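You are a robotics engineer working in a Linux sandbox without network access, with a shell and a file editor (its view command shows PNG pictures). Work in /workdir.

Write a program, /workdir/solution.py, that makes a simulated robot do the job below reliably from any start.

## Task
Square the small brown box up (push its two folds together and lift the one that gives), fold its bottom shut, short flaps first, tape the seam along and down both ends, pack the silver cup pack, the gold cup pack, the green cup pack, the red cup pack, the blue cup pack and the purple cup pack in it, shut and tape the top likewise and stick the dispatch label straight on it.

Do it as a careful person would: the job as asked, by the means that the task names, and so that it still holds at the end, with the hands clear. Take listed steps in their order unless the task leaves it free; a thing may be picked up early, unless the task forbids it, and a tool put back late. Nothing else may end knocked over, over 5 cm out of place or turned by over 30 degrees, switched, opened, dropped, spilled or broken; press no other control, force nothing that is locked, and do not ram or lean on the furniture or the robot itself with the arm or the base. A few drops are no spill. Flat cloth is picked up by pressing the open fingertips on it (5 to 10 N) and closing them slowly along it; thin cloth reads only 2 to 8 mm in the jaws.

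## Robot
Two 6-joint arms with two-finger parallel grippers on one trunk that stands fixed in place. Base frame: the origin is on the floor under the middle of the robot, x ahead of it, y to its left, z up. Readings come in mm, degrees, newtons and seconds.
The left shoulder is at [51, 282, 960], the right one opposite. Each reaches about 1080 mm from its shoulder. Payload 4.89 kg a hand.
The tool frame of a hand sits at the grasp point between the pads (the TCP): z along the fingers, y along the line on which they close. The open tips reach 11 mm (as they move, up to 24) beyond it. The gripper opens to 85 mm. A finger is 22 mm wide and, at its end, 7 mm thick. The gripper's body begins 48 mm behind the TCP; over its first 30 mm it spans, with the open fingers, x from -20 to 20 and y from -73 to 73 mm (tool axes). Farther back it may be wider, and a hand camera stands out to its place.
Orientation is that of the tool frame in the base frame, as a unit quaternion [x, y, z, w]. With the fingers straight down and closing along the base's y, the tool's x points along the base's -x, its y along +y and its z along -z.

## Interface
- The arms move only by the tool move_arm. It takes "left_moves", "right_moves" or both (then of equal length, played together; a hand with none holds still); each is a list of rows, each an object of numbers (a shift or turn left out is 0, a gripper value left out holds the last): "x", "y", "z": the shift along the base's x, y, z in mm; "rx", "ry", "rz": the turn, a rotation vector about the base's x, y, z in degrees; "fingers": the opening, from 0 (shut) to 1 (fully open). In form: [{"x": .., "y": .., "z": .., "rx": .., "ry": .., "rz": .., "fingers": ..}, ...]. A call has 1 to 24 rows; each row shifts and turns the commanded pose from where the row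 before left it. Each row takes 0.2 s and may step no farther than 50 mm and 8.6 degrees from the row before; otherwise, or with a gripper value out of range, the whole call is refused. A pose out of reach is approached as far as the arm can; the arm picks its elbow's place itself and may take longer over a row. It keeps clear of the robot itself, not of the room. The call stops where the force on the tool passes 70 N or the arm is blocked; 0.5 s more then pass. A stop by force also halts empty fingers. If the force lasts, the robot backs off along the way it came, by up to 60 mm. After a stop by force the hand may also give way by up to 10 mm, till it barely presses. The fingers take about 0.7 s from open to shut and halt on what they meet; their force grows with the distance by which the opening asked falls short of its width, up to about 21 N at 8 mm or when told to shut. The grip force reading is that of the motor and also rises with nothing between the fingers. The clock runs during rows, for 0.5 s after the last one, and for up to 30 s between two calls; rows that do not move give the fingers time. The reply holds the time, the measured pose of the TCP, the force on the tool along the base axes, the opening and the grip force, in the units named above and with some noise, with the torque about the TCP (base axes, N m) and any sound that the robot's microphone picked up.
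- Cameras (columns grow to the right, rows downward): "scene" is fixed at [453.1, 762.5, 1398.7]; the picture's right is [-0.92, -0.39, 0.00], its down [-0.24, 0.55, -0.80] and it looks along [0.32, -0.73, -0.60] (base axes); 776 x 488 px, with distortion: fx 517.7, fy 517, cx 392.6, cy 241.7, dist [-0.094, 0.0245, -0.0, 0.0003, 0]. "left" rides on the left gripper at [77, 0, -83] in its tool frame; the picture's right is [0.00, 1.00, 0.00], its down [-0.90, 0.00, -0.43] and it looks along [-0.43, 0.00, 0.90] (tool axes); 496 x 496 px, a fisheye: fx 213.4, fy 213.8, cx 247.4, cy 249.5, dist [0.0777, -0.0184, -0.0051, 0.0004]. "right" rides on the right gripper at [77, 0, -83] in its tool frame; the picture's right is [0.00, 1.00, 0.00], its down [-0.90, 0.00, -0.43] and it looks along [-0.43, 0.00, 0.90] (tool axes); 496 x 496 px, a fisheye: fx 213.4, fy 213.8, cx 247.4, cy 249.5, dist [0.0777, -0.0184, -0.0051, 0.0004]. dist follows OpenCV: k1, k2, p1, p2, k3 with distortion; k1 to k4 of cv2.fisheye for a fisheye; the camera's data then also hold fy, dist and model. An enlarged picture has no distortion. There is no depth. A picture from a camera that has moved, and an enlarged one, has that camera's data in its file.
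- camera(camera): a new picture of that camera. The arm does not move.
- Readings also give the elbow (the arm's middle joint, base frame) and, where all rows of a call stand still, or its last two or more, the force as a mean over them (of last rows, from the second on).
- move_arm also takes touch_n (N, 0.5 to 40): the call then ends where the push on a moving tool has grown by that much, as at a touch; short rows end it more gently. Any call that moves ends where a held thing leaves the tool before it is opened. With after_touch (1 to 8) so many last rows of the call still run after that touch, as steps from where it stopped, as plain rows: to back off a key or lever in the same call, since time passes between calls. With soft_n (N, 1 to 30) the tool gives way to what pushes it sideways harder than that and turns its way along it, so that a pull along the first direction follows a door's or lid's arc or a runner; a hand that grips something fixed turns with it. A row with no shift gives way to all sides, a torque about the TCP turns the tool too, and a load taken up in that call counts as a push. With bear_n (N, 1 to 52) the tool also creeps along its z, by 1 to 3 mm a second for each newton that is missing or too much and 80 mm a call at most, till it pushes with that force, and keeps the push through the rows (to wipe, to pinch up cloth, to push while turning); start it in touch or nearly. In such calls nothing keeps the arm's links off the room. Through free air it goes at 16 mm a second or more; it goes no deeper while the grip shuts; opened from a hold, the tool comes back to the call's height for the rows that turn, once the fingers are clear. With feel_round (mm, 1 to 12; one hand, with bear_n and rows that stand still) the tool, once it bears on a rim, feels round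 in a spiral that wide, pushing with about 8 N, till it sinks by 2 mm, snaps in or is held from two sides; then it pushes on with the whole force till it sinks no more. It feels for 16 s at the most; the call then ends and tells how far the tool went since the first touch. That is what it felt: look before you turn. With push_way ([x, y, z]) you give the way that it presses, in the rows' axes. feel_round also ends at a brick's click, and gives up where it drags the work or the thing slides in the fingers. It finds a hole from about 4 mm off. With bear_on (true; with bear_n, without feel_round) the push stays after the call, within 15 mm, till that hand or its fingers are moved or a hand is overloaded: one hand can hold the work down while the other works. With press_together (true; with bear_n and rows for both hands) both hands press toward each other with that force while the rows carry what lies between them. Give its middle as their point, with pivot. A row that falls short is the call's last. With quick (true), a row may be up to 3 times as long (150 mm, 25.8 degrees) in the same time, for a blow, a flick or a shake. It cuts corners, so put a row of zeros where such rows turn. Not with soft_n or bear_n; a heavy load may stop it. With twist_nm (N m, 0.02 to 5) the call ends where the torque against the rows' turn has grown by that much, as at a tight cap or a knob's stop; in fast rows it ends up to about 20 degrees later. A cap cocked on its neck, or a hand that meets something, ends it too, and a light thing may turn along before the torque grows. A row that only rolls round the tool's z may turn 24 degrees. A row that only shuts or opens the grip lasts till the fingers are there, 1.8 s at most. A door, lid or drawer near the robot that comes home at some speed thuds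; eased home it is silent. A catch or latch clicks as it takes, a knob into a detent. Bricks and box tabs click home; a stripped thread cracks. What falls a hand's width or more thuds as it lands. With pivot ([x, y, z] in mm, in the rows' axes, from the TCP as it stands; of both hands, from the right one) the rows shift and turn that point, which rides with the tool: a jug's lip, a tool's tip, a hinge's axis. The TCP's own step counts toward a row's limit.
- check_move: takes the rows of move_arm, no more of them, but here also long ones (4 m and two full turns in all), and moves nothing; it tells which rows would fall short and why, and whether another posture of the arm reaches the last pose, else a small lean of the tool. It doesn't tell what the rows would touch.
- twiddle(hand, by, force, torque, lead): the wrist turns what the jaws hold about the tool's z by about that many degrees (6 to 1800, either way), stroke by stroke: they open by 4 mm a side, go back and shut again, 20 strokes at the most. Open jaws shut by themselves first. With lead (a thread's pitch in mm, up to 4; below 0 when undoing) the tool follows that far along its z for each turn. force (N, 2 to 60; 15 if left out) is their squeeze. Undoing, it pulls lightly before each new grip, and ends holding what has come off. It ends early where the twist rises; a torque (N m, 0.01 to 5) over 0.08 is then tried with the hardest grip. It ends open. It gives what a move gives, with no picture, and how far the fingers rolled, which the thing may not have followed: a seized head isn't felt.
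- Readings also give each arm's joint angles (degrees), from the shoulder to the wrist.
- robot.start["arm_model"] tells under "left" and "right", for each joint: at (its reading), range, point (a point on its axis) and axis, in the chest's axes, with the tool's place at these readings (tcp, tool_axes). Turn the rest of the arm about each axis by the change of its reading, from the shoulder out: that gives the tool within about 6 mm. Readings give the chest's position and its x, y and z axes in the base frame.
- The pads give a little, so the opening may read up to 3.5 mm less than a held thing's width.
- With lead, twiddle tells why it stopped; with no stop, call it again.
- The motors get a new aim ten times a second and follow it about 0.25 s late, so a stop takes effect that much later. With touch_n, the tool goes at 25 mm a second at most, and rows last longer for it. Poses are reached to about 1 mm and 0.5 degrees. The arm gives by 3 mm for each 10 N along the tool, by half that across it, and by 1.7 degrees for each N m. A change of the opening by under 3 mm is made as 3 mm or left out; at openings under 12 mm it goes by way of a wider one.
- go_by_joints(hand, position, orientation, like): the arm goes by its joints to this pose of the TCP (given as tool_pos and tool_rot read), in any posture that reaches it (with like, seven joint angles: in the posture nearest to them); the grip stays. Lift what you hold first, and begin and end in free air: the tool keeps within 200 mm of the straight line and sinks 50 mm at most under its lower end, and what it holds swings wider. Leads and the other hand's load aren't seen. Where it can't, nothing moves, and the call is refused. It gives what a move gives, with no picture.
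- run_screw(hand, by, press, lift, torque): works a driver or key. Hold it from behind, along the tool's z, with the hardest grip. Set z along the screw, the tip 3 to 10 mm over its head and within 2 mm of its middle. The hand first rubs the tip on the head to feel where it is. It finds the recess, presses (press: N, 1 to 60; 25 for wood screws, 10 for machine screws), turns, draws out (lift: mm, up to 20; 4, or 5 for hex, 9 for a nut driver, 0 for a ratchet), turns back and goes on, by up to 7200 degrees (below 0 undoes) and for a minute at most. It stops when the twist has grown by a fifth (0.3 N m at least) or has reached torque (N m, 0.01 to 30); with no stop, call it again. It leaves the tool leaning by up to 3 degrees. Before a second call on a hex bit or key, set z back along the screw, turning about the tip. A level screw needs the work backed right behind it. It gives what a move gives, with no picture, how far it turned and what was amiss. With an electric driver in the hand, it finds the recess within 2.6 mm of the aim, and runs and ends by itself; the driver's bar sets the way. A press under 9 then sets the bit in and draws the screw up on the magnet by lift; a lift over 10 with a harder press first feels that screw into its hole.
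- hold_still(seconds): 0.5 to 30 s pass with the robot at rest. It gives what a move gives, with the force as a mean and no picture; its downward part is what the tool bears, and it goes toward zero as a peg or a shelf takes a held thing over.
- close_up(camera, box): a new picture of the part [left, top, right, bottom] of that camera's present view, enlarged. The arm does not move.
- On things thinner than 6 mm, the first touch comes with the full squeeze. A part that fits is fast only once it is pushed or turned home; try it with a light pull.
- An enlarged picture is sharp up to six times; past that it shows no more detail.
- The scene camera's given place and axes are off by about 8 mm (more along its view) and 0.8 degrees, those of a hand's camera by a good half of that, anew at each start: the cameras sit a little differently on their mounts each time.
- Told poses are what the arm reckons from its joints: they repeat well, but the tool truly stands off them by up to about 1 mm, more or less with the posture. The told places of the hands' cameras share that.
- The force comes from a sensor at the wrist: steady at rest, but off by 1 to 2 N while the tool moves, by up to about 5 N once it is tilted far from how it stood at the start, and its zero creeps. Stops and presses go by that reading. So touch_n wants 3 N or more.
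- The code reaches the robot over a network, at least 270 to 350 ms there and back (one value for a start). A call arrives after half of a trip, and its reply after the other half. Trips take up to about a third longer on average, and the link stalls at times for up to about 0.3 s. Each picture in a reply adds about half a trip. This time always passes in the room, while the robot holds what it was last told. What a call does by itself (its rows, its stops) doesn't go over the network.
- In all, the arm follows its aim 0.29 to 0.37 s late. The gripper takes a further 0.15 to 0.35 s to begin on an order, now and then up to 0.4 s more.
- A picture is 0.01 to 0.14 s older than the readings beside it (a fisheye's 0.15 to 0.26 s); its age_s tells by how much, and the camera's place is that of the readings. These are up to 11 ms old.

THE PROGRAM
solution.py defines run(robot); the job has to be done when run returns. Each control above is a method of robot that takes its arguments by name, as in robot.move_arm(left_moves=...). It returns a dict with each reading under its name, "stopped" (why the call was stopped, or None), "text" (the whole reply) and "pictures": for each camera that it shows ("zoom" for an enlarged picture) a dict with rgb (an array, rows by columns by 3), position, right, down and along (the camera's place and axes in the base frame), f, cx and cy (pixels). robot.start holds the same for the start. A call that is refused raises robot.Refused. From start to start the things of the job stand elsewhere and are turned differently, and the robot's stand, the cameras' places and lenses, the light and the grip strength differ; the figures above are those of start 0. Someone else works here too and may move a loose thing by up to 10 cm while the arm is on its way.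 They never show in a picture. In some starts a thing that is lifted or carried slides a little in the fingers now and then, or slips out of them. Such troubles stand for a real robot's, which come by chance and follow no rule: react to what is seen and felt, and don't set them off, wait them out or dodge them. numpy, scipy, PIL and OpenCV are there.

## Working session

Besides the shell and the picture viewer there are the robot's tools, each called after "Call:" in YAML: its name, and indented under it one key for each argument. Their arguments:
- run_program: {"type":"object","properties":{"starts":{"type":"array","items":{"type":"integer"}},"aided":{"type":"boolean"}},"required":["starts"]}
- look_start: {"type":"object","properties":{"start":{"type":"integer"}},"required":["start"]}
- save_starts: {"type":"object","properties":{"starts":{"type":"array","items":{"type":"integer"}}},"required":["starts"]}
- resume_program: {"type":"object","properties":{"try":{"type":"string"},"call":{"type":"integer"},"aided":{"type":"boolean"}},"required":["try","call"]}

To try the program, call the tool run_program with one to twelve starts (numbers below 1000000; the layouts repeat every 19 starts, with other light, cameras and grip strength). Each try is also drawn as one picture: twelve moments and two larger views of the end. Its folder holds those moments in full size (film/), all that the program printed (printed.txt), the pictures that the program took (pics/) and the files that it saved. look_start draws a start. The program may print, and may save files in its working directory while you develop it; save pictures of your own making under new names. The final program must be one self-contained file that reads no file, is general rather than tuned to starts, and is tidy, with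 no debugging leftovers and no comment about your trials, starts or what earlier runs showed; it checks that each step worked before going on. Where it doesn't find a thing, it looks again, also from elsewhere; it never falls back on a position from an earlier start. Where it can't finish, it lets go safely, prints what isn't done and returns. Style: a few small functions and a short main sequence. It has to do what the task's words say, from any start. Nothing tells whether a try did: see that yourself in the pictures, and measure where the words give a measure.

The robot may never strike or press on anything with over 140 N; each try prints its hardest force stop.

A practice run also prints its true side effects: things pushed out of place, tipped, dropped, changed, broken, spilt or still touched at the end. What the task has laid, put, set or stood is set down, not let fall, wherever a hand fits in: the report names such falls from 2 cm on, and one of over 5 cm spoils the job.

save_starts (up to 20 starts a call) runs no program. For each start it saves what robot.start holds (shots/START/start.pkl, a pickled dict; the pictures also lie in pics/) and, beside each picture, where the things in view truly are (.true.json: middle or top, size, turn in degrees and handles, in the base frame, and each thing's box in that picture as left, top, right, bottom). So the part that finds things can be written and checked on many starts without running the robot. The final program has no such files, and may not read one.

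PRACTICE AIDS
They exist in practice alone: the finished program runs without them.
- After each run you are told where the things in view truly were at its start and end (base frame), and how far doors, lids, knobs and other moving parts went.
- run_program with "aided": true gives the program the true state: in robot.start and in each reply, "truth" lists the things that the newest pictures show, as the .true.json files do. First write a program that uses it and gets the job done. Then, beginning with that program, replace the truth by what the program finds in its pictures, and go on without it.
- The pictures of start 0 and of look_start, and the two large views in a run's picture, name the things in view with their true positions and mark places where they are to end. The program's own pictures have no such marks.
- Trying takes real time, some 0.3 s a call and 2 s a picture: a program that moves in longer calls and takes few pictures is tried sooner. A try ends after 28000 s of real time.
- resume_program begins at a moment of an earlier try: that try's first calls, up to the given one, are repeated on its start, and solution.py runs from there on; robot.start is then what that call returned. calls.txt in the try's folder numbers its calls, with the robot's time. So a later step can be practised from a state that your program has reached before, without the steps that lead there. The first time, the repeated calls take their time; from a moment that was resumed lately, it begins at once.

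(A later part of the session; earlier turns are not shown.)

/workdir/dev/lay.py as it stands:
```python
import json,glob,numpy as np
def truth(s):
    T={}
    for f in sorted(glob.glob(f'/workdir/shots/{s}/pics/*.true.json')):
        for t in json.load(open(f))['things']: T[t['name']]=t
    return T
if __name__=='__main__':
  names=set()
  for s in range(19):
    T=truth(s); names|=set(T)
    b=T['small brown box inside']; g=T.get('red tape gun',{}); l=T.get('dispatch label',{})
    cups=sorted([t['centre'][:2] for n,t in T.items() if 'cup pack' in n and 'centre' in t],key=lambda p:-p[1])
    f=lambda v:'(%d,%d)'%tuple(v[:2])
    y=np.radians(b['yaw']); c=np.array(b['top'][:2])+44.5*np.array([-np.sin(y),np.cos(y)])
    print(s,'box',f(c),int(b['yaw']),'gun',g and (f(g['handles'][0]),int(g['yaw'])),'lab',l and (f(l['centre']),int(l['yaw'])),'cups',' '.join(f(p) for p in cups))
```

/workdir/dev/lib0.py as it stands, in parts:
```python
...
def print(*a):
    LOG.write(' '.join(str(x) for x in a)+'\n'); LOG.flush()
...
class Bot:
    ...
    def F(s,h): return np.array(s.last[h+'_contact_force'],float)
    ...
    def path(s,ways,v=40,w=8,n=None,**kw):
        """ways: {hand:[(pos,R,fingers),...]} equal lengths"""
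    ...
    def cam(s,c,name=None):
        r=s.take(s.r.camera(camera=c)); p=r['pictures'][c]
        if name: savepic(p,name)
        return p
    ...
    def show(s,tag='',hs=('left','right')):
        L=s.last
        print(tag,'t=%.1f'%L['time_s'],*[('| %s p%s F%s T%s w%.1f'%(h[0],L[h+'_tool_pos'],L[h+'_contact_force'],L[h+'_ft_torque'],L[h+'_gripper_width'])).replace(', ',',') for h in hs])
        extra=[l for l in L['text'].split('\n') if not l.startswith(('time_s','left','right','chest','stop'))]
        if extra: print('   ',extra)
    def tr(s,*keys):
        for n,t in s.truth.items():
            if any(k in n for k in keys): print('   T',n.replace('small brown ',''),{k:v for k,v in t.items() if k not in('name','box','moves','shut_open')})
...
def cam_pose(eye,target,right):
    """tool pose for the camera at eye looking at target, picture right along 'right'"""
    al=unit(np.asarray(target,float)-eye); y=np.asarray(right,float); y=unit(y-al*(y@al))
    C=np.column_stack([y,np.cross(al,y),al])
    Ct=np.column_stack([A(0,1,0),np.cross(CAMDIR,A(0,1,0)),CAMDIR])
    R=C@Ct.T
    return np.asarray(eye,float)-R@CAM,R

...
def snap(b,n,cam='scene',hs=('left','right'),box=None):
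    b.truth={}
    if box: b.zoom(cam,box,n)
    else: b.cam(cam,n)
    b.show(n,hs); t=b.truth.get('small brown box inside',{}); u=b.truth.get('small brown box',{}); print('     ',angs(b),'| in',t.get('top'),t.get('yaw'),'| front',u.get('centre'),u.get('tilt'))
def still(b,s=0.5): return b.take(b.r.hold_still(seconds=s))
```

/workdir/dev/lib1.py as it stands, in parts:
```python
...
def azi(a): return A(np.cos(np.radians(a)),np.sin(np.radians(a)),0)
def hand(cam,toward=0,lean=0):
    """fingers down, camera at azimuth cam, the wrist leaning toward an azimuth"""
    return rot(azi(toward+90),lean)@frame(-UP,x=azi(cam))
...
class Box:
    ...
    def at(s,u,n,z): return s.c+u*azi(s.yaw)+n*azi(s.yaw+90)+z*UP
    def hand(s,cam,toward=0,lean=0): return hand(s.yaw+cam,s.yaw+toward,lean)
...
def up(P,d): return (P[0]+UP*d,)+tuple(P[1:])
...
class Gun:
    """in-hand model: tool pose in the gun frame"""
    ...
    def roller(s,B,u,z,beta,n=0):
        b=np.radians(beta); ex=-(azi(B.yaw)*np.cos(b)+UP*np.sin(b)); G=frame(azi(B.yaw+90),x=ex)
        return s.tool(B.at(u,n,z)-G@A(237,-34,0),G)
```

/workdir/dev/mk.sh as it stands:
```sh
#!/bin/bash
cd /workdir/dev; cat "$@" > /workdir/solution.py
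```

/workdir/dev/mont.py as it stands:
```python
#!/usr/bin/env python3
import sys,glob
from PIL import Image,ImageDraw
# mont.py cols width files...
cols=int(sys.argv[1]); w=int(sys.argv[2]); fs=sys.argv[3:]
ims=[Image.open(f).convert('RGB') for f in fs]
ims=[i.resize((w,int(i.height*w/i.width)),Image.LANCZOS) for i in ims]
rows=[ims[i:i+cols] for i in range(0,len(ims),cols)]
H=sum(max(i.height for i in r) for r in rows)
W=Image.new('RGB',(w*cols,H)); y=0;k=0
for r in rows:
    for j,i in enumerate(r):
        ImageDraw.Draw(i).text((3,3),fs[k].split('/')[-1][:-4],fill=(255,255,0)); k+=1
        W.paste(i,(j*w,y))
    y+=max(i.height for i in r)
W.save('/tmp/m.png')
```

```bash
cd /workdir/dev; cat e6.py; echo -------; cat e7.py; echo ------; cat e11.py; echo -----; cat e12.py; echo ----; cat e9.py
```

```text
def run(robot):
    b=Bot(robot)
    RL=frame([0,0,-1],y=[1,0,0]); RR=frame([0,0,-1],y=[-1,0,0])
    b.path({'left':[(A(765,440,900),RL,0.5)],'right':[(A(765,-34,900),RR,0.5)]})
    b.path({'left':[(A(765,440,764),RL,0.5)],'right':[(A(765,-34,764),RR,0.5)]})
    b.path({'left':[(A(765,422,764),)],'right':[(A(765,-21,764),)]},v=2); still(b); b.show()
    def pose(a):
        pre=np.interp(a,[8,32],[8,0]); s=np.interp(a,[30,120],[0,1]); sh=A(-40*s,-110*s,0); r=np.radians(a)
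        lean=np.interp(a,[45,118],[0,44]); Rn=rot([1,0,0],-lean)
        # fingertip corner nearest the box
        tipz=742+22*np.sin(np.radians(lean)); tip=A(765,420-pre*1.3+max(0,(tipz-743.6)*np.tan(r-np.pi/2)*(a>90))+3.6*np.sin(r)+np.interp(a,[8,32],[1.4,0]),tipz)
        L=tip+Rn@A(0,11,22)+sh
        Rr=A(765,-29+pre+180*(1-np.cos(r))-3.6*np.sin(r)-max(0,-np.cos(r))*8,764+180*np.sin(r)-6.3)+sh
        return (L,Rn@RL),(Rr,)
    def sweep(angles,v=5):
        P=[pose(a) for a in angles]; b.path({'left':[p[0] for p in P],'right':[p[1] for p in P]},v=v,w=4)
    sweep([4,6,8,12,16,20,24,28,32],4); sweep(range(36,91,6),8); still(b); snap(b,'s0')
    sweep([95,100,105]); still(b); snap(b,'s1')
    sweep([110,115,118]); still(b); snap(b,'s2')
    L=b.cmd['left']; sh=A(-40,-110,0)*88/90
    for i,a in enumerate((105,95,85,75,65,55)):
        r=np.radians(a); b.go('right',A(765,-29+180*(1-np.cos(r))-3.6*np.sin(r),764+180*np.sin(r)-6.3)+sh,v=6); still(b); snap(b,'t%d'%i)
    still(b,10); snap(b,'u')
-------
MOCK_START={'left':([727,346,765],rot([1,0,0],-44)@frame([0,0,-1],y=[1,0,0])),'right':([726,-63,904],frame([0,0,-1],y=[-1,0,0]))}
def run(robot):
    b=Bot(robot)
    b.path({'left':[(A(727,400,860),)],'right':[(A(726,-90,950),)]})
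    b.path({'left':[(A(540,300,960),DOWN)],'right':[(A(540,-20,980),DOWN)]})
    def held(th,C,pitch=0,fold=0,out=0):
        """C = middle of the bottom rim plane; th wall angle"""
        r=np.radians(th); w=A(0,-np.cos(r),np.sin(r)); P=rot([0,1,0],pitch); res={}
        for h,s,t in(('left',1,28),('right',-1,12)):
            t=np.radians(t)
            H=rot(w,s*fold); Rw=frame(A(1,0,0)*np.cos(t)-w*np.sin(t),x=-w)
            res[h]=(C+P@(A(0,s*131.8,0)+H@(A(-78,0,0)+w*15-out*Rw[:,2])),P@H@Rw)
        return res
    def C(th,y=183,x=680): r=np.radians(th); return A(x,y-90*np.cos(r),743.6+90*np.sin(r))
    def mv(*P,f=None,**kw): b.path({h:[(*p[h],f) for p in P] for h in('left','right')},**kw)
    mv(held(57.5,C(57.5),out=70),f=0.6); snap(b,'a0','left')
    mv(held(57.5,C(57.5)),v=15); mv(held(57.5,C(57.5)),f=0,n=6); still(b); snap(b,'a1')
    mv(*[held(t,C(t)+[0,0,2]) for t in(65,75,90)],v=10); still(b); snap(b,'a2')
    def up(p):
        r=np.radians(p); return held(90,A(680+20*p/90,200,740+93.6*np.cos(r)+188*np.sin(r)+10),p)
    mv(*[up(p) for p in range(0,31,10)],v=20,w=5); still(b); snap(b,'a3')
    C30=A(687,200,925)
    mv(*[held(t,C30,30) for t in(105,120,135,148)],v=10); still(b); snap(b,'a4')
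    mv(*[held(t,C30,30) for t in(135,120,105,90)],v=10); still(b); 
    mv(*[up(p) for p in range(30,91,10)],v=20,w=5); still(b); snap(b,'a5')
    Cc=A(700,200,928.5)
    mv(held(90,Cc,90),v=3); still(b); snap(b,'a6')
    mv(held(90,Cc,90),f=0.5,n=6); still(b); snap(b,'a7')
------
MOCK_START={'left':([824,195,1007],rot([0,0,1],-70)@DOWN),'right':([576,105,1007],rot([0,0,1],-70)@DOWN)}
def run(robot):
    b=Bot(robot)
    def both(L,R,**k): return b.path({'left':L,'right':R},**k)
    B=Box(700,150,932,20)
    L=lambda a,o=-2:flap(B,0,a,spiral(a),B.hand(0,180,np.interp(a,[0,60],[10,3])),.4,off=o)
    Rt=lambda a,o=-2:flap(B,180,a,spiral(a),B.hand(180,180,np.interp(a,[100,150],[20,5])),.4,off=o)
    both([(B.at(131.8,0,125),),up(L(0,15),45),L(0,15)],[(B.at(-131.8,0,125),),up(Rt(0,15),45),Rt(0,15)]); still(b); snap(b,'s0')
    def sweep(As,v=8): both([L(a) for a in As],[Rt(a) for a in As],v=v)
    sweep(range(0,91,15)); still(b); snap(b,'s1')
    sweep([105,120,135,150,160]); still(b); snap(b,'s2')
    sweep([145,130,110,90,70],15); both([up(L(70),95)],[up(Rt(70),95)]); still(b); snap(b,'s3','left')
    L=lambda a,o=-2:flap(B,90,a,spiral(a),B.hand(90,90,20),.6,-20,off=o)
    Rt=lambda a,o=-2:flap(B,-90,a,spiral(a),B.hand(-90,-90,20),.6,-20,off=o)
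    both([up(L(0,20),50),L(0,20)],[up(Rt(0,20),50),Rt(0,20)]); still(b); snap(b,'l0')
    sweep([0,15,30]); still(b); snap(b,'l1')
    sweep([45,60,75,90]); still(b); snap(b,'l2')
    both([up(L(90),90)],[up(Rt(90),90)],v=15); still(b); snap(b,'l3')
    b.go('left',A(650,420,1050),DOWN,1)
    RH=B.hand(-125,-125,35)
    def H(z): return touch(B.at(30,0,z+3.6),UP,RH,1)
    b.path({'right':[H(90),H(60)]}); b.path({'right':[H(0)]},v=8); still(b); snap(b,'h1')
    b.path({'right':[H(-7)]},v=2); still(b); snap(b,'h2','left')
-----
MOCK_START={'left':([666,186,957],hand(110,110,20)),'right':([697,101,957],hand(-70,-70,20))}
def run(robot):
    b=Bot(robot)
    def both(L,R,**k): return b.path({'left':L,'right':R},**k)
    B=Box(702,150,932,20)
    L=lambda a,o=-2:flap(B,90,a,spiral(a),B.hand(90,90,20),.6,-20,off=o)
    Rt=lambda a,o=-2:flap(B,-90,a,spiral(a),B.hand(-90,-90,20),.6,-20,off=o)
    both([L(90,-11)],[Rt(90,-11)],v=4); still(b); snap(b,'l2')
    both([up(L(90),90)],[up(Rt(90),90)],v=15); still(b); snap(b,'l3')
    g=Gun(); G0=rot(UP,-10); O=A(694,541,769); P=g.tool(O,G0)
    b.path({'left':[(A(650,420,1050),DOWN,1),up(P,110)]})
    RH=B.hand(-135,-135,35)
    def H(z): return tip(B.at(30,0,z+3.6),RH,1,x=11)
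    b.path({'right':[H(90),H(62)]}); b.path({'right':[H(-12)]},v=8,touch_n=22); still(b); snap(b,'h1')
    b.path({'left':[up(P,30)]}); b.path({'left':[P]},v=10); still(b); b.show('open',['left']); b.cam('left','g0')
    b.grip('left',0); still(b); b.show('grip',['left']); b.cam('left','g1')
    b.path({'left':[up(P,12)]},v=4); still(b); b.show('lift',['left']); b.cam('left','g2'); b.tr('gun')
    def pitched(a): G=rot(UP,-10)@rot([0,1,0],a)@rot([1,0,0],-a*.6); return g.tool(O+A(0,0,15+270*np.sin(np.radians(a))),G)
    b.path({'left':[pitched(a) for a in(15,30,45)]},v=25,w=5); still(b); b.show('pitch',['left']); b.cam('left','g3'); b.tr('gun')
    W=g.roller(B,-80,-40,100,240); b.path({"left":[W]},v=25,w=5); still(b); b.show('hang',['left']); b.cam('left','g4'); b.tr('gun')
    b.path({'left':[g.roller(B,-175,-40,105,130),g.roller(B,-175,-55,110)]},v=25,w=5); still(b); snap(b,'g5'); b.cam('left','g6'); b.cam('right','g7'); b.tr('gun')
----
MOCK_START={'left':([824,195,1007],rot([0,0,1],-70)@DOWN),'right':([576,105,1007],rot([0,0,1],-70)@DOWN)}
def run(robot):
    b=Bot(robot)
    def both(L,R,**k): return b.path({'left':L,'right':R},**k)
    B=Box(700,150,933,20)
    spiral=lambda a:float(np.interp(a,[0,60,90],[80,56,52]))
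    # short flaps
    RL=B.hand(-90,90,15); RR=B.hand(180,180,35)
    def Rt(a,o=0): u,z=arc(130,spiral(a),a); return tip(B.at(-u-o,12,z-4),RR,.5,x=float(np.interp(a,[50,60],[-11,11])))
    def L(a,r=None,o=0): u,z=arc(130,r or spiral(a),a); return tip(B.at(u+o,25,z-4),RL,1,x=-11,side=-1)
    both([(B.at(110,0,125),),(B.at(100,20,125),B.hand(180)),up(L(0,o=20),40),L(0,o=20)],[(B.at(-131.8,0,130),),up(Rt(0,o=20),60),up(Rt(0,o=20),30),Rt(0,o=20)]); still(b); snap(b,'s0')
    both([L(a) for a in(0,15,30)],[Rt(a) for a in(0,15,30)],v=8); still(b); snap(b,'s1')
    both([L(a) for a in(45,60)],[Rt(a) for a in(45,60)],v=8); still(b); snap(b,'s1b')
    both([L(70,52),L(75,52)],[Rt(80),Rt(96)],v=8); still(b); snap(b,'s1c')
    b.path({'left':[L(78,65),L(82,80),L(91,87)]},v=8); still(b); snap(b,'s2')
    b.path({'right':[up(back(Rt(95),25),10),up(back(Rt(95),90),50)]}); still(b); snap(b,'s3')
    RR=B.hand(-120,-120,45)
    def RRt(a,o=0): u,z=arc(90,spiral(a),a); return tip(B.at(0,-u-o,z),RR,0,x=float(np.interp(a,[40,50],[-11,11])))
    b.path({'right':[(B.at(-130,-130,130),B.hand(-140,-130,35),0),RRt(0,o=40)]}); still(b); b.show()
    b.path({'right':[RRt(a) for a in(0,15,30)]},v=8); still(b); snap(b,'l1')
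    b.path({'right':[RRt(a) for a in(45,60,75,88)]},v=8); still(b); snap(b,'l2')
    b.by('right',[0,0,-8],v=2); still(b); snap(b,'l3')
    b.path({'left':[back(b.cmd['left'],120)]}); still(b); snap(b,'l4')
    def LL(a,o=0): u,z=arc(90,spiral(a),a); return tip(B.at(0,u+o,z),B.hand(-90,90,40),.6,x=float(np.interp(a,[45,55],[11,-11])))
    b.path({'left':[up(LL(0,o=25),60),LL(0,o=25)]})
    b.path({'left':[LL(a) for a in(0,15,30,45,60,75,90)]},v=8); still(b); snap(b,'r1')
    still(b,20)
    both([back(b.cmd['left'],100)],[back(b.cmd['right'],100)],v=15); still(b); snap(b,'r2')
    still(b,10); snap(b,'r3')
    b.go('left',A(650,420,1050),DOWN,1)
    RH=B.hand(-125,-125,35)
    def H(z): return tip(B.at(30,0,z),RH,1,x=11)
    b.path({'right':[H(90),H(60)]}); b.path({'right':[H(4)]},v=8); still(b); snap(b,'h1')
    b.path({'right':[H(-2)]},v=2); still(b); snap(b,'h2')
```

```bash
cd /workdir/runs/017_start20; ls; tail -30 calls.txt | cut -c1-200; cat log.txt | cut -c1-330
```

```text
calls.txt
film
film.png
log.txt
pics
printed.txt
solution.py
t3.json
t3.png
t5.json
t5.png
t6.json
t6.png
t7.json
t7.png
t8.json
t8.png
114 207.9 s camera
115 213.2 s move_arm
116 214.5 s hold_still
117 214.8 s camera
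118 218.8 s move_arm
119 220.2 s hold_still
120 224.5 s move_arm
121 225.8 s hold_still
122 228.2 s move_arm
123 229.5 s hold_still
124 232.6 s move_arm
125 233.9 s hold_still
126 234.2 s camera
127 236.5 s move_arm
128 237.6 s move_arm
129 239.6 s move_arm
130 242.2 s move_arm
131 243.6 s hold_still
132 247.3 s move_arm
133 248.6 s hold_still
134 248.9 s camera
135 253.6 s move_arm
136 254.9 s hold_still
137 255.2 s camera
138 259.5 s move_arm
139 260.8 s hold_still
140 261.1 s camera
141 263.8 s move_arm
142 265.1 s hold_still
143 265.4 s camera
t1 t=225.8 | l p[480.3,72.3,1100.2] F[-0.2,-1.8,-2.4] T[0.0,0.34,-0.09] w22.0
t2 t=229.5 | l p[494.8,77.6,1109.1] F[1.8,-1.0,-0.5] T[0.25,0.0,-0.13] w22.0
t3 t=233.9 | l p[531.3,91.7,1114.5] F[1.1,-1.8,4.1] T[0.28,-0.37,-0.11] w22.0
      bbf=90.3 bw=90.8 fbf=90.3 lbf=90.0 lw=89.2 rbf=90.0 rw=89.2 | in [703.0, 150.0, 926.0] -160.0 | front [671.0, 236.0, 881.0] 90
   T red tape gun {'centre': [528.0, 86.0, 1067.0], 'size': [307.0, 125.0, 58.0], 'yaw': 16.0, 'tilt': 91, 'foot_top_z': [902.0, 1233.0], 'handles': [[519.0, 84.0, 1162.0]]}
STOP stopped in row 4 (right hand): the held thing left the tool; the commanded pose is now the measured one
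STOP stopped in row 7 (right hand): the force on the tool changed by as much as was asked; the commanded pose now l
 t=243.6 | l p[532.2,92.2,1114.5] F[2.0,-1.0,-1.8] T[0.16,-0.02,-0.13] w22.0 | r p[712.3,87.4,959.8] F[-1.8,-3.1,4.9] T[0.22,-0.23,-0.1] w0.0
t5 t=248.6 | l p[685.0,148.5,1132.7] F[1.5,-0.9,2.0] T[0.14,0.07,-0.19] w22.0
      bbf=90.1 bw=90.8 fbf=90.3 lbf=90.0 lw=89.2 rbf=90.0 rw=89.2 | in [703.0, 150.0, 926.0] -160.0 | front [671.0, 236.0, 881.0] 90
   T red tape gun {'centre': [668.0, 137.0, 1090.0], 'size': [307.0, 125.0, 58.0], 'yaw': -143.0, 'tilt': 91, 'foot_top_z': [933.0, 1247.0], 'handles': [[688.0, 146.0, 1182.0]]}
t6 t=254.9 | l p[873.8,217.8,1122.9] F[3.0,-1.3,4.3] T[0.05,0.41,-0.31] w22.0
      bbf=90.3 bw=90.8 fbf=90.3 lbf=90.0 lw=89.2 rbf=90.0 rw=89.2 | in [703.0, 150.0, 926.0] -160.0 | front [671.0, 236.0, 881.0] 90
   T red tape gun {'centre': [841.0, 201.0, 1094.0], 'size': [307.0, 125.0, 58.0], 'yaw': -160.0, 'tilt': 90, 'foot_top_z': [929.0, 1258.0], 'handles': [[898.0, 222.0, 1167.0]]}
t7 t=260.8 | l p[907.9,229.8,1098.2] F[3.6,-0.5,-3.5] T[0.17,-0.01,-0.43] w22.0
      bbf=90.2 bw=90.8 fbf=90.2 lbf=90.0 lw=89.2 rbf=90.0 rw=89.2 | in [703.0, 150.0, 926.0] -160.0 | front [671.0, 236.0, 881.0] 90
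   T red tape gun {'centre': [872.0, 212.0, 1072.0], 'size': [307.0, 125.0, 58.0], 'yaw': -161.0, 'tilt': 90, 'foot_top_z': [909.0, 1234.0], 'handles': [[935.0, 234.0, 1140.0]]}
t8 t=265.1 | l p[910.8,233.1,1075.0] F[20.6,3.7,35.9] T[-0.62,0.6,-0.14] w22.3
      bbf=90.2 bw=90.8 fbf=90.2 lbf=96.7 lw=89.2 rbf=90.0 rw=89.2 | in [702.0, 151.0, 926.0] -160.0 | front [671.0, 237.0, 881.0] 90
   T red tape gun {'centre': [875.0, 215.0, 1050.0], 'size': [307.0, 125.0, 58.0], 'yaw': -161.0, 'tilt': 90, 'foot_top_z': [889.0, 1212.0], 'handles': [[939.0, 238.0, 1117.0]]}
```

```bash
cd /workdir/runs/017_start20; /workdir/dev/mont.py 2 500 t5.png t6.png t7.png t8.png; ls film; cat printed.txt | cut -c1-600 | tail -20
```

```text
00_219s.png
01_219s.png
02_233s.png
03_233s.png
04_233s.png
05_247s.png
06_247s.png
07_261s.png
08_261s.png
09_261s.png
10_266s.png
11_266s.png
```

View /tmp/m.png

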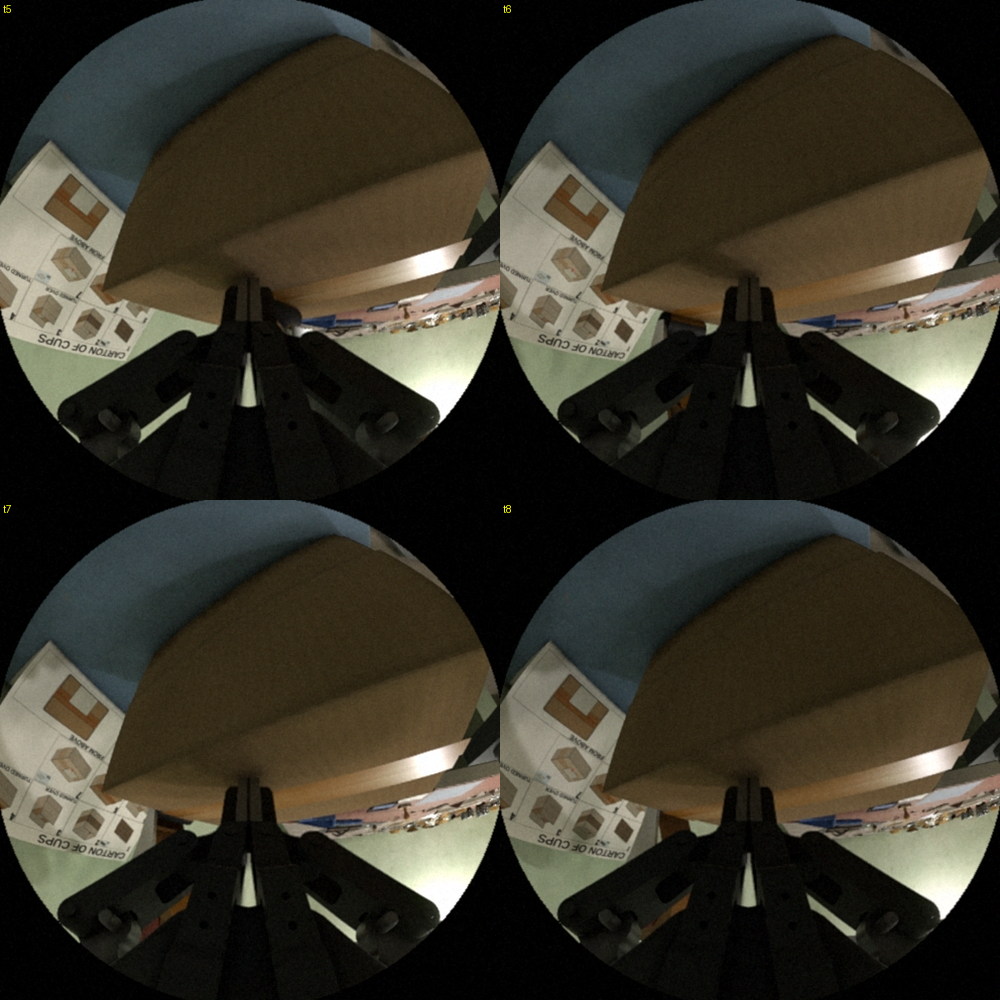

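View /workdir/runs/017_start20/film/11_266s.png

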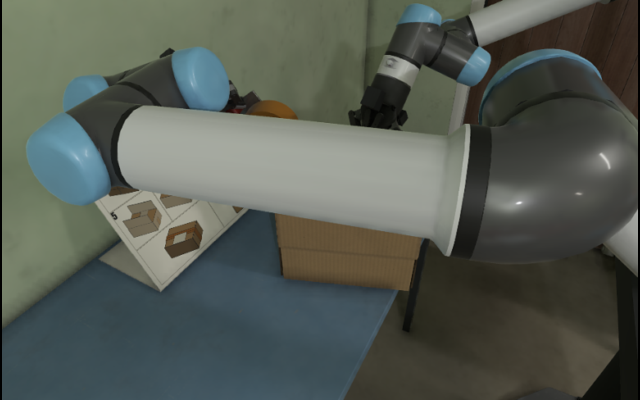

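```bash
cd /workdir/dev; cat > e14.py <<'E'
MOCK_START={'left':Gun().roller(Box(703,150,932,20),140,-8,55),'right':([712,87,960],hand(-105,-105,35))}
def run(robot):
    b=Bot(robot); B=Box(703,150,932,20); g=Gun()
    def go(n,*W,v=6,pic=True):
        b.path({'left':[g.roller(B,*w) for w in W]},v=v,w=4); still(b)
        if pic: snap(b,n,'left',hs=['left']); b.tr('gun','tape')
        else: b.show(n,['left'])
        if np.linalg.norm(b.F('left'))>25: raise SystemExit
    go('t7',(141,-8,42),pic=False)
    go('t8',(141,-30,42),pic=False)
    go('t8b',(141,-52,42))
    go('t9',(141,-52,55),pic=False)
    go('t9b',(141,-52,65),pic=False)
    go('t10',(143,-52,74),pic=False)
    go('t11',(146,-52,82))
    go('t12',(160,-52,82),pic=False)
    go('t13',(185,-45,82))
    b.path({'right':[up(b.cmd['right'],60)]},v=10)
    P=cam_pose(B.at(150,-170,60),B.at(140,0,-20),azi(20)*-1)
    b.path({'right':[(B.at(20,-170,90),),P]}); b.show(); b.cam('right','v1')
E
./mk.sh lib0.py lib1.py e14.py; ./py mock.py 2>&1 | tail -20; ./py -c "
import lay
for t in lay.truth(1).values() if isinstance(lay.truth(1),dict) else lay.truth(1):
    if 'leaf' in t['name']: print(t)
"
```

```text
1 l p[ 944  241 1074] q[-12  73   2  30  24 104] step16 s5=0.41 SHORT 330 clear 64 Lw3/fore
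2 l p[ 944  241 1052] q[-12  78   2  30  24 104] step15 s5=0.41 SHORT 317 clear 64 Lw3/fore
3 l p[ 944  241 1030] q[-12  87   2  25  24 104] step9 s5=0.41 SHORT 204 clear 50 Lpalm/table
4 l p[ 909  228 1053] q[-11  55  38  73  26 107] step13 s5=0.42 SHORT 37 clear 64 Lw3/fore
5 l p[ 880  217 1064] q[-11  45  56  92  27 109] step4 s5=0.44 clear 64 Lw3/fore
6 l p[ 854  208 1069] q[-10  39  68 108  29 110] step3 s5=0.46 clear 65 Lw3/fore
7 l p[ 832  200 1070] q[ -9  34  77 121  30 111] step3 s5=0.49 clear 65 Lw3/fore
8 l p[ 845  205 1070] q[-10  36  74 120  30 111] step1 s5=0.50 clear 65 Lw3/fore
9 l p[ 869  213 1077] q[-10  39  68 116  30 110] step1 s5=0.50 clear 65 Lw3/fore
10 r p[ 712   87 1020] q[ 20  35  74 131  62 -49] step1 s5=0.88 clear 65 Lw3/fore
11 r p[858 145 977] q[ 17 112   2 -66  50 -96] step139 s5=0.76 SHORT 970 clear -45 Rfore/table
```

```bash
cd /workdir; ls pics | head -30; ls runs/015_start20 runs/005_start1 runs/006_start1 runs/007_start1| grep -v json | tr '\n' ' '; cat dev/vis.py; cat dev/lay.py; cat dev/mock.py
```

```text
runs/005_start1: calls.txt film film.png log.txt pics printed.txt s0.png s1.png s2.png s3.png s4.png s5.png s6.png solution.py t0.png t1.png t2.png t3.png t4.png t5.png t6.png t7.png t8.png t9.png  runs/006_start1: calls.txt film film.png log.txt pics printed.txt s0.png s1.png s2.png s3.png s4.png s5.png s6.png s7.png solution.py  runs/007_start1: calls.txt film film.png g0.png g1.png g2.png g3.png gun0.png gun1.png gun2.png gunz0.png gunz1.png gunz2.png log.txt o.png pics printed.txt solution.py  runs/015_start20: calls.txt film film.png g0.png g1.png g2.png g3.png g4.png g5.png g6.png g7.png h1.png l2.png l3.png log.txt pics printed.txt solution.py import numpy as np,json,cv2
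from PIL import Image
def load(n):
    p=json.load(open(n+'.json')); p['rgb']=np.array(Image.open(n+'.png').convert('RGB'))
    for k in('position','right','down','along'): p[k]=np.array(p[k],float)
    return p
def axes(p): return np.array([p['right'],p['down'],p['along']])
def project(p,X):
    X=np.asarray(X,float); c=(X-p['position'])@axes(p).T
    m=p.get('model'); r=np.hypot(c[...,0],c[...,1])+1e-9
    if m=='fisheye':
        t=np.arctan2(r,c[...,2]); k=p['dist']; s=t*(1+k[0]*t**2+k[1]*t**4+k[2]*t**6+k[3]*t**8)/r
    elif m=='radial':
        q=(r/c[...,2])**2; k=p['dist']; s=(1+k[0]*q+k[1]*q*q)/c[...,2]
    else: s=1/c[...,2]
    return np.stack([p['cx']+p['f']*s*c[...,0],p['cy']+p.get('fy',p['f'])*s*c[...,1]],-1)
def ray(p,uv):
    uv=np.asarray(uv,float); x=(uv[...,0]-p['cx'])/p['f']; y=(uv[...,1]-p['cy'])/p.get('fy',p['f']); m=p.get('model'); r=np.hypot(x,y)+1e-9
    if m=='fisheye':
        k=p['dist']; t=r.copy()
        for _ in range(12): t=r/(1+k[0]*t**2+k[1]*t**4+k[2]*t**6+k[3]*t**8)
        d=np.stack([x/r*np.sin(t),y/r*np.sin(t),np.cos(t)],-1)
    else:
        s=np.ones_like(r)
        if m=='radial':
            k=p['dist']
            for _ in range(12): q=(r*s)**2; s=1/(1+k[0]*q+k[1]*q*q)
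        d=np.stack([x*s,y*s,np.ones_like(x)],-1)
    return d@axes(p)
def onz(p,uv,z):
    d=ray(p,uv); return p['position']+d*((z-p['position'][2])/d[...,2])[...,None]
def tri(obs):
    Aa=np.zeros((3,3));b=np.zeros(3)
    for p,uv in obs:
        d=ray(p,uv); d/=np.linalg.norm(d); Mm=np.eye(3)-np.outer(d,d); Aa+=Mm; b+=Mm@p['position']
    return np.linalg.solve(Aa,b)
def ortho(p,x0,x1,y0,y1,z,s=2,grid=50):
    """top view, up=+x, left=+y"""
    xs=np.arange(x1,x0,-1/s); ys=np.arange(y1,y0,-1/s)
    X=np.stack([*np.meshgrid(xs,ys,indexing='ij'),np.full((len(xs),len(ys)),z)],-1)
    uv=project(p,X).astype(np.float32); im=cv2.remap(p['rgb'],uv[...,0],uv[...,1],cv2.INTER_CUBIC)
    if grid:
        o=im.copy()
        for x in range(int(np.ceil(x0/grid))*grid,int(x1),grid): r=int((x1-x)*s); cv2.line(o,(0,r),(9999,r),(255,255,255)); cv2.putText(im,str(x),(0,r),0,.4,(255,255,0))
        for y in range(int(np.ceil(y0/grid))*grid,int(y1),grid): c=int((y1-y)*s); cv2.line(o,(c,0),(c,9999),(255,255,255)); cv2.putText(im,str(y),(c,12),0,.4,(255,255,0))
        im=cv2.addWeighted(im,.8,o,.2,0)
    return im
import json,glob,numpy as np
def truth(s):
    T={}
    for f in sorted(glob.glob(f'/workdir/shots/{s}/pics/*.true.json')):
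        for t in json.load(open(f))['things']: T[t['name']]=t
    return T
if __name__=='__main__':
  names=set()
  for s in range(19):
    T=truth(s); names|=set(T)
    b=T['small brown box inside']; g=T.get('red tape gun',{}); l=T.get('dispatch label',{})
    cups=sorted([t['centre'][:2] for n,t in T.items() if 'cup pack' in n and 'centre' in t],key=lambda p:-p[1])
    f=lambda v:'(%d,%d)'%tuple(v[:2])
    y=np.radians(b['yaw']); c=np.array(b['top'][:2])+44.5*np.array([-np.sin(y),np.cos(y)])
    print(s,'box',f(c),int(b['yaw']),'gun',g and (f(g['handles'][0]),int(g['yaw'])),'lab',l and (f(l['centre']),int(l['yaw'])),'cups',' '.join(f(p) for p in cups))
import numpy as np,sys,pickle,re
from scipy.spatial.transform import Rotation as Rot
from kin import ARM
def caps(h,q,width=85):
    p,R,P,Ax=ARM[h].fk(q); z=R[:,2]; W=p-242*z; n=P[4]-P[3]; n/=np.linalg.norm(n)
    hw=50+width*0.14
    return {'upper':(P[1],P[2]+131*n,60),'elbow':(P[2]+160*n,P[2],62),'fore':(P[2],P[3],45),'w1':(P[3]-15*n,P[4],45),
      'w2':(P[4]-(W-P[4])*0.15,W,45),'w3':(W-15*z,p-118*z,42),'palm':(p-72*z-R[:,1]*(hw-10),p-72*z+R[:,1]*(hw-10),22),
      'f1':(p-50*z+R[:,1]*(hw-8),p+10*z+R[:,1]*(width/2+3),11),'f2':(p-50*z-R[:,1]*(hw-8),p+10*z-R[:,1]*(width/2+3),11),
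      'cam':(p+R@[40,0,-115],p+R@[84,0,-98],22)}
def segd(a,b,c,d):
    t=np.linspace(0,1,14)[:,None]; X=a+(b-a)*t; v=d-c; s=np.clip((X-c)@v/(v@v),0,1)[:,None]
    return np.linalg.norm(X-c-s*v,axis=1).min()
def boxd(a,b,lo,hi):
    X=a+(b-a)*np.linspace(0,1,10)[:,None]; return np.linalg.norm(np.maximum(0,np.maximum(lo-X,X-hi)),axis=1).min()
def clear(qs,ws,obst):
    C={h:caps(h,qs[h],ws[h]) for h in qs}; out=[]
    for n,(a,b,r) in C['left'].items():
        for m,(c,d,s) in C['right'].items(): out.append((segd(a,b,c,d)-r-s,'L%s/R%s'%(n,m)))
    for h in C:
        for n,(a,b,r) in C[h].items():
            if n in('w3','palm','cam','f1','f2'):
                for m in('fore','upper'): c,d,s=C[h][m]; out.append((segd(a,b,c,d)-r-s,'%s%s/%s'%(h[0].upper(),n,m)))
            if n in('f1','f2'): continue
            for m,(lo,hi) in obst.items(): out.append((boxd(a,b,np.array(lo),np.array(hi))-r,'%s%s/%s'%(h[0].upper(),n,m)))
    return sorted(out)
OBST={'table':([575,-340,700],[1250,800,740]),'cups':([590,-300,740],[950,-30,808])}
class Refused(Exception): pass
class Mock:
    Refused=Refused
    def __init__(s,q=None):
        s.q=q or {'left':np.array([3.6,14.7,85.1,99.9,90,3.6]),'right':np.array([-2.5,1,95.9,97,89.9,-2.5])}
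        s.cmd={h:ARM[h].fk(s.q[h])[:2] for h in s.q}; s.w={h:85. for h in s.q}; s.t=0; s.n=0; s.obst=dict(OBST)
        s.start=s.read(); s.start['arm_model']=pickle.load(open('/workdir/shots/0/start.pkl','rb'))['arm_model']
    def read(s):
        r={'stopped':None,'text':'','time_s':s.t,'pictures':{}}
        for h in s.q:
            p,R=ARM[h].fk(s.q[h])[:2]; r[h+'_tool_pos']=p.round(1).tolist(); r[h+'_tool_rot']=Rot.from_matrix(R).as_quat().tolist()
            r[h+'_contact_force']=[0,0,0]; r[h+'_ft_torque']=[0,0,0]; r[h+'_gripper_width']=s.w[h]; r[h+'_grip_force']=0; r[h+'_joint angles']=np.insert(s.q[h],2,0).tolist()
        return r
    def move_arm(s,left_moves=None,right_moves=None,**kw):
        s.n+=1; rows={h:m for h,m in(('left',left_moves),('right',right_moves)) if m}; worst=(1e9,''); err={h:0 for h in rows}; step=dict(err); s5={h:1 for h in rows}
        N=len(next(iter(rows.values())))
        for i in range(N):
            for h in rows:
                r=rows[h][i]; p,R=s.cmd[h]; g=lambda *k:np.array([r.get(a,0) for a in k],float)
                s.cmd[h]=(p+g('x','y','z'),Rot.from_rotvec(g('rx','ry','rz'),degrees=True).as_matrix()@R)
                if 'fingers' in r: s.w[h]=85*r['fingers']
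                q,e=ARM[h].ik(*s.cmd[h],s.q[h]); err[h]=max(err[h],e); step[h]=max(step[h],np.abs(q-s.q[h]).max()); s.q[h]=q; s5[h]=min(s5[h],abs(np.sin(np.radians(q[4]))))
            if i%2==0 or i==N-1: worst=min(worst,clear(s.q,s.w,s.obst)[0])
        s.t+=0.2*N+0.9
        print(s.n,*['%s p%s q%s step%.0f s5=%.2f%s'%(h[0],s.cmd[h][0].round().astype(int),s.q[h].round().astype(int),step[h],s5[h],' SHORT %.0f'%err[h] if err[h]>1 else '') for h in rows],'clear %.0f %s'%worst)
        return s.read()
    def hold_still(s,seconds): return s.read()
    def camera(s,camera): return {'pictures':{camera:{'rgb':np.zeros((4,4,3),np.uint8)}},'stopped':None}
    def close_up(s,camera,box): return {'pictures':{'zoom':{'rgb':np.zeros((4,4,3),np.uint8)}},'stopped':None}
def from_text(L,R): return {'left':np.array(L,float),'right':np.array(R,float)}
if __name__=='__main__':
    import os; os.makedirs('/tmp/mock',exist_ok=True); os.chdir('/tmp/mock')
    g={}; exec(open('/workdir/solution.py').read(),g); m=Mock()
    if 'MOCK_START' in g:
        for h,(p,R) in g['MOCK_START'].items(): m.q[h]=ARM[h].ik(np.array(p,float),R,m.q[h],200)[0]
        m=Mock(m.q)
    g['run'](m)
```

```bash
cd /workdir/runs/007_start1; /workdir/dev/mont.py 2 640 gunz0.png gunz1.png gunz2.png o.png; cd /workdir/dev; ./py -c "
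import lay
for n,t in lay.truth(1).items():
    if 'cup' not in n: print(n,{k:v for k,v in t.items() if k not in ('name','box')})
" | cut -c1-260
```

```text
small brown box {'centre': [765.0, 290.0, 742.0], 'size': [260.0, 101.0, 4.0], 'yaw': -90.0, 'tilt': 0, 'foot_top_z': [740.0, 743.0]}
small brown box inside {'top': [720.0, 290.0, 833.0], 'size': [248.0, 168.0], 'yaw': -90.0}
dispatch label {'centre': [940.0, -130.0, 815.0], 'size': [91.0, 114.0, 0.0], 'yaw': -90.0, 'tilt': 0, 'foot_top_z': [814.0, 816.0]}
small brown box back bottom flap {'centre': [669.0, 110.0, 752.0], 'handles': [[631.0, 68.0, 752.0]], 'moves': 'turns', 'axis': [0.0, -1.0, 0.0], 'pivot': [714.0, 110.0, 752.0], 'now': 0.0, 'shut_open': [90.0, 0.0]}
small brown box front bottom flap {'centre': [669.0, 290.0, 742.0], 'handles': [[631.0, 332.0, 742.0]], 'moves': 'turns', 'axis': [0.0, 1.0, 0.0], 'pivot': [714.0, 290.0, 742.0], 'now': 0.0, 'shut_open': [90.0, 0.0]}
small brown box left bottom flap {'centre': [673.0, 330.0, 749.0], 'handles': [[635.0, 301.0, 750.0]], 'moves': 'turns', 'axis': [0.0, -1.0, 0.03], 'pivot': [718.0, 330.0, 749.0], 'now': 0.0, 'shut_open': [90.0, 0.0]}
small brown box right bottom flap {'centre': [673.0, 70.0, 745.0], 'handles': [[635.0, 99.0, 744.0]], 'moves': 'turns', 'axis': [0.0, 1.0, -0.03], 'pivot': [718.0, 70.0, 745.0], 'now': -0.0, 'shut_open': [90.0, 0.0]}
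small brown box back wall {'centre': [765.0, 110.0, 752.0], 'moves': 'turns', 'axis': [-1.0, 0.0, 0.0], 'pivot': [765.0, -20.0, 750.0], 'now': 178.0, 'shut_open': [90.0, 0.0]}
small brown box left wall {'centre': [765.0, 330.0, 749.0], 'moves': 'turns', 'axis': [-1.0, 0.0, 0.0], 'pivot': [765.0, 240.0, 750.0], 'now': 2.0, 'shut_open': [90.0, 0.0]}
label feeder {'centre': [966.0, -130.0, 777.0], 'size': [120.0, 118.0, 75.0], 'yaw': -90.0, 'tilt': 0, 'foot_top_z': [740.0, 815.0]}
```

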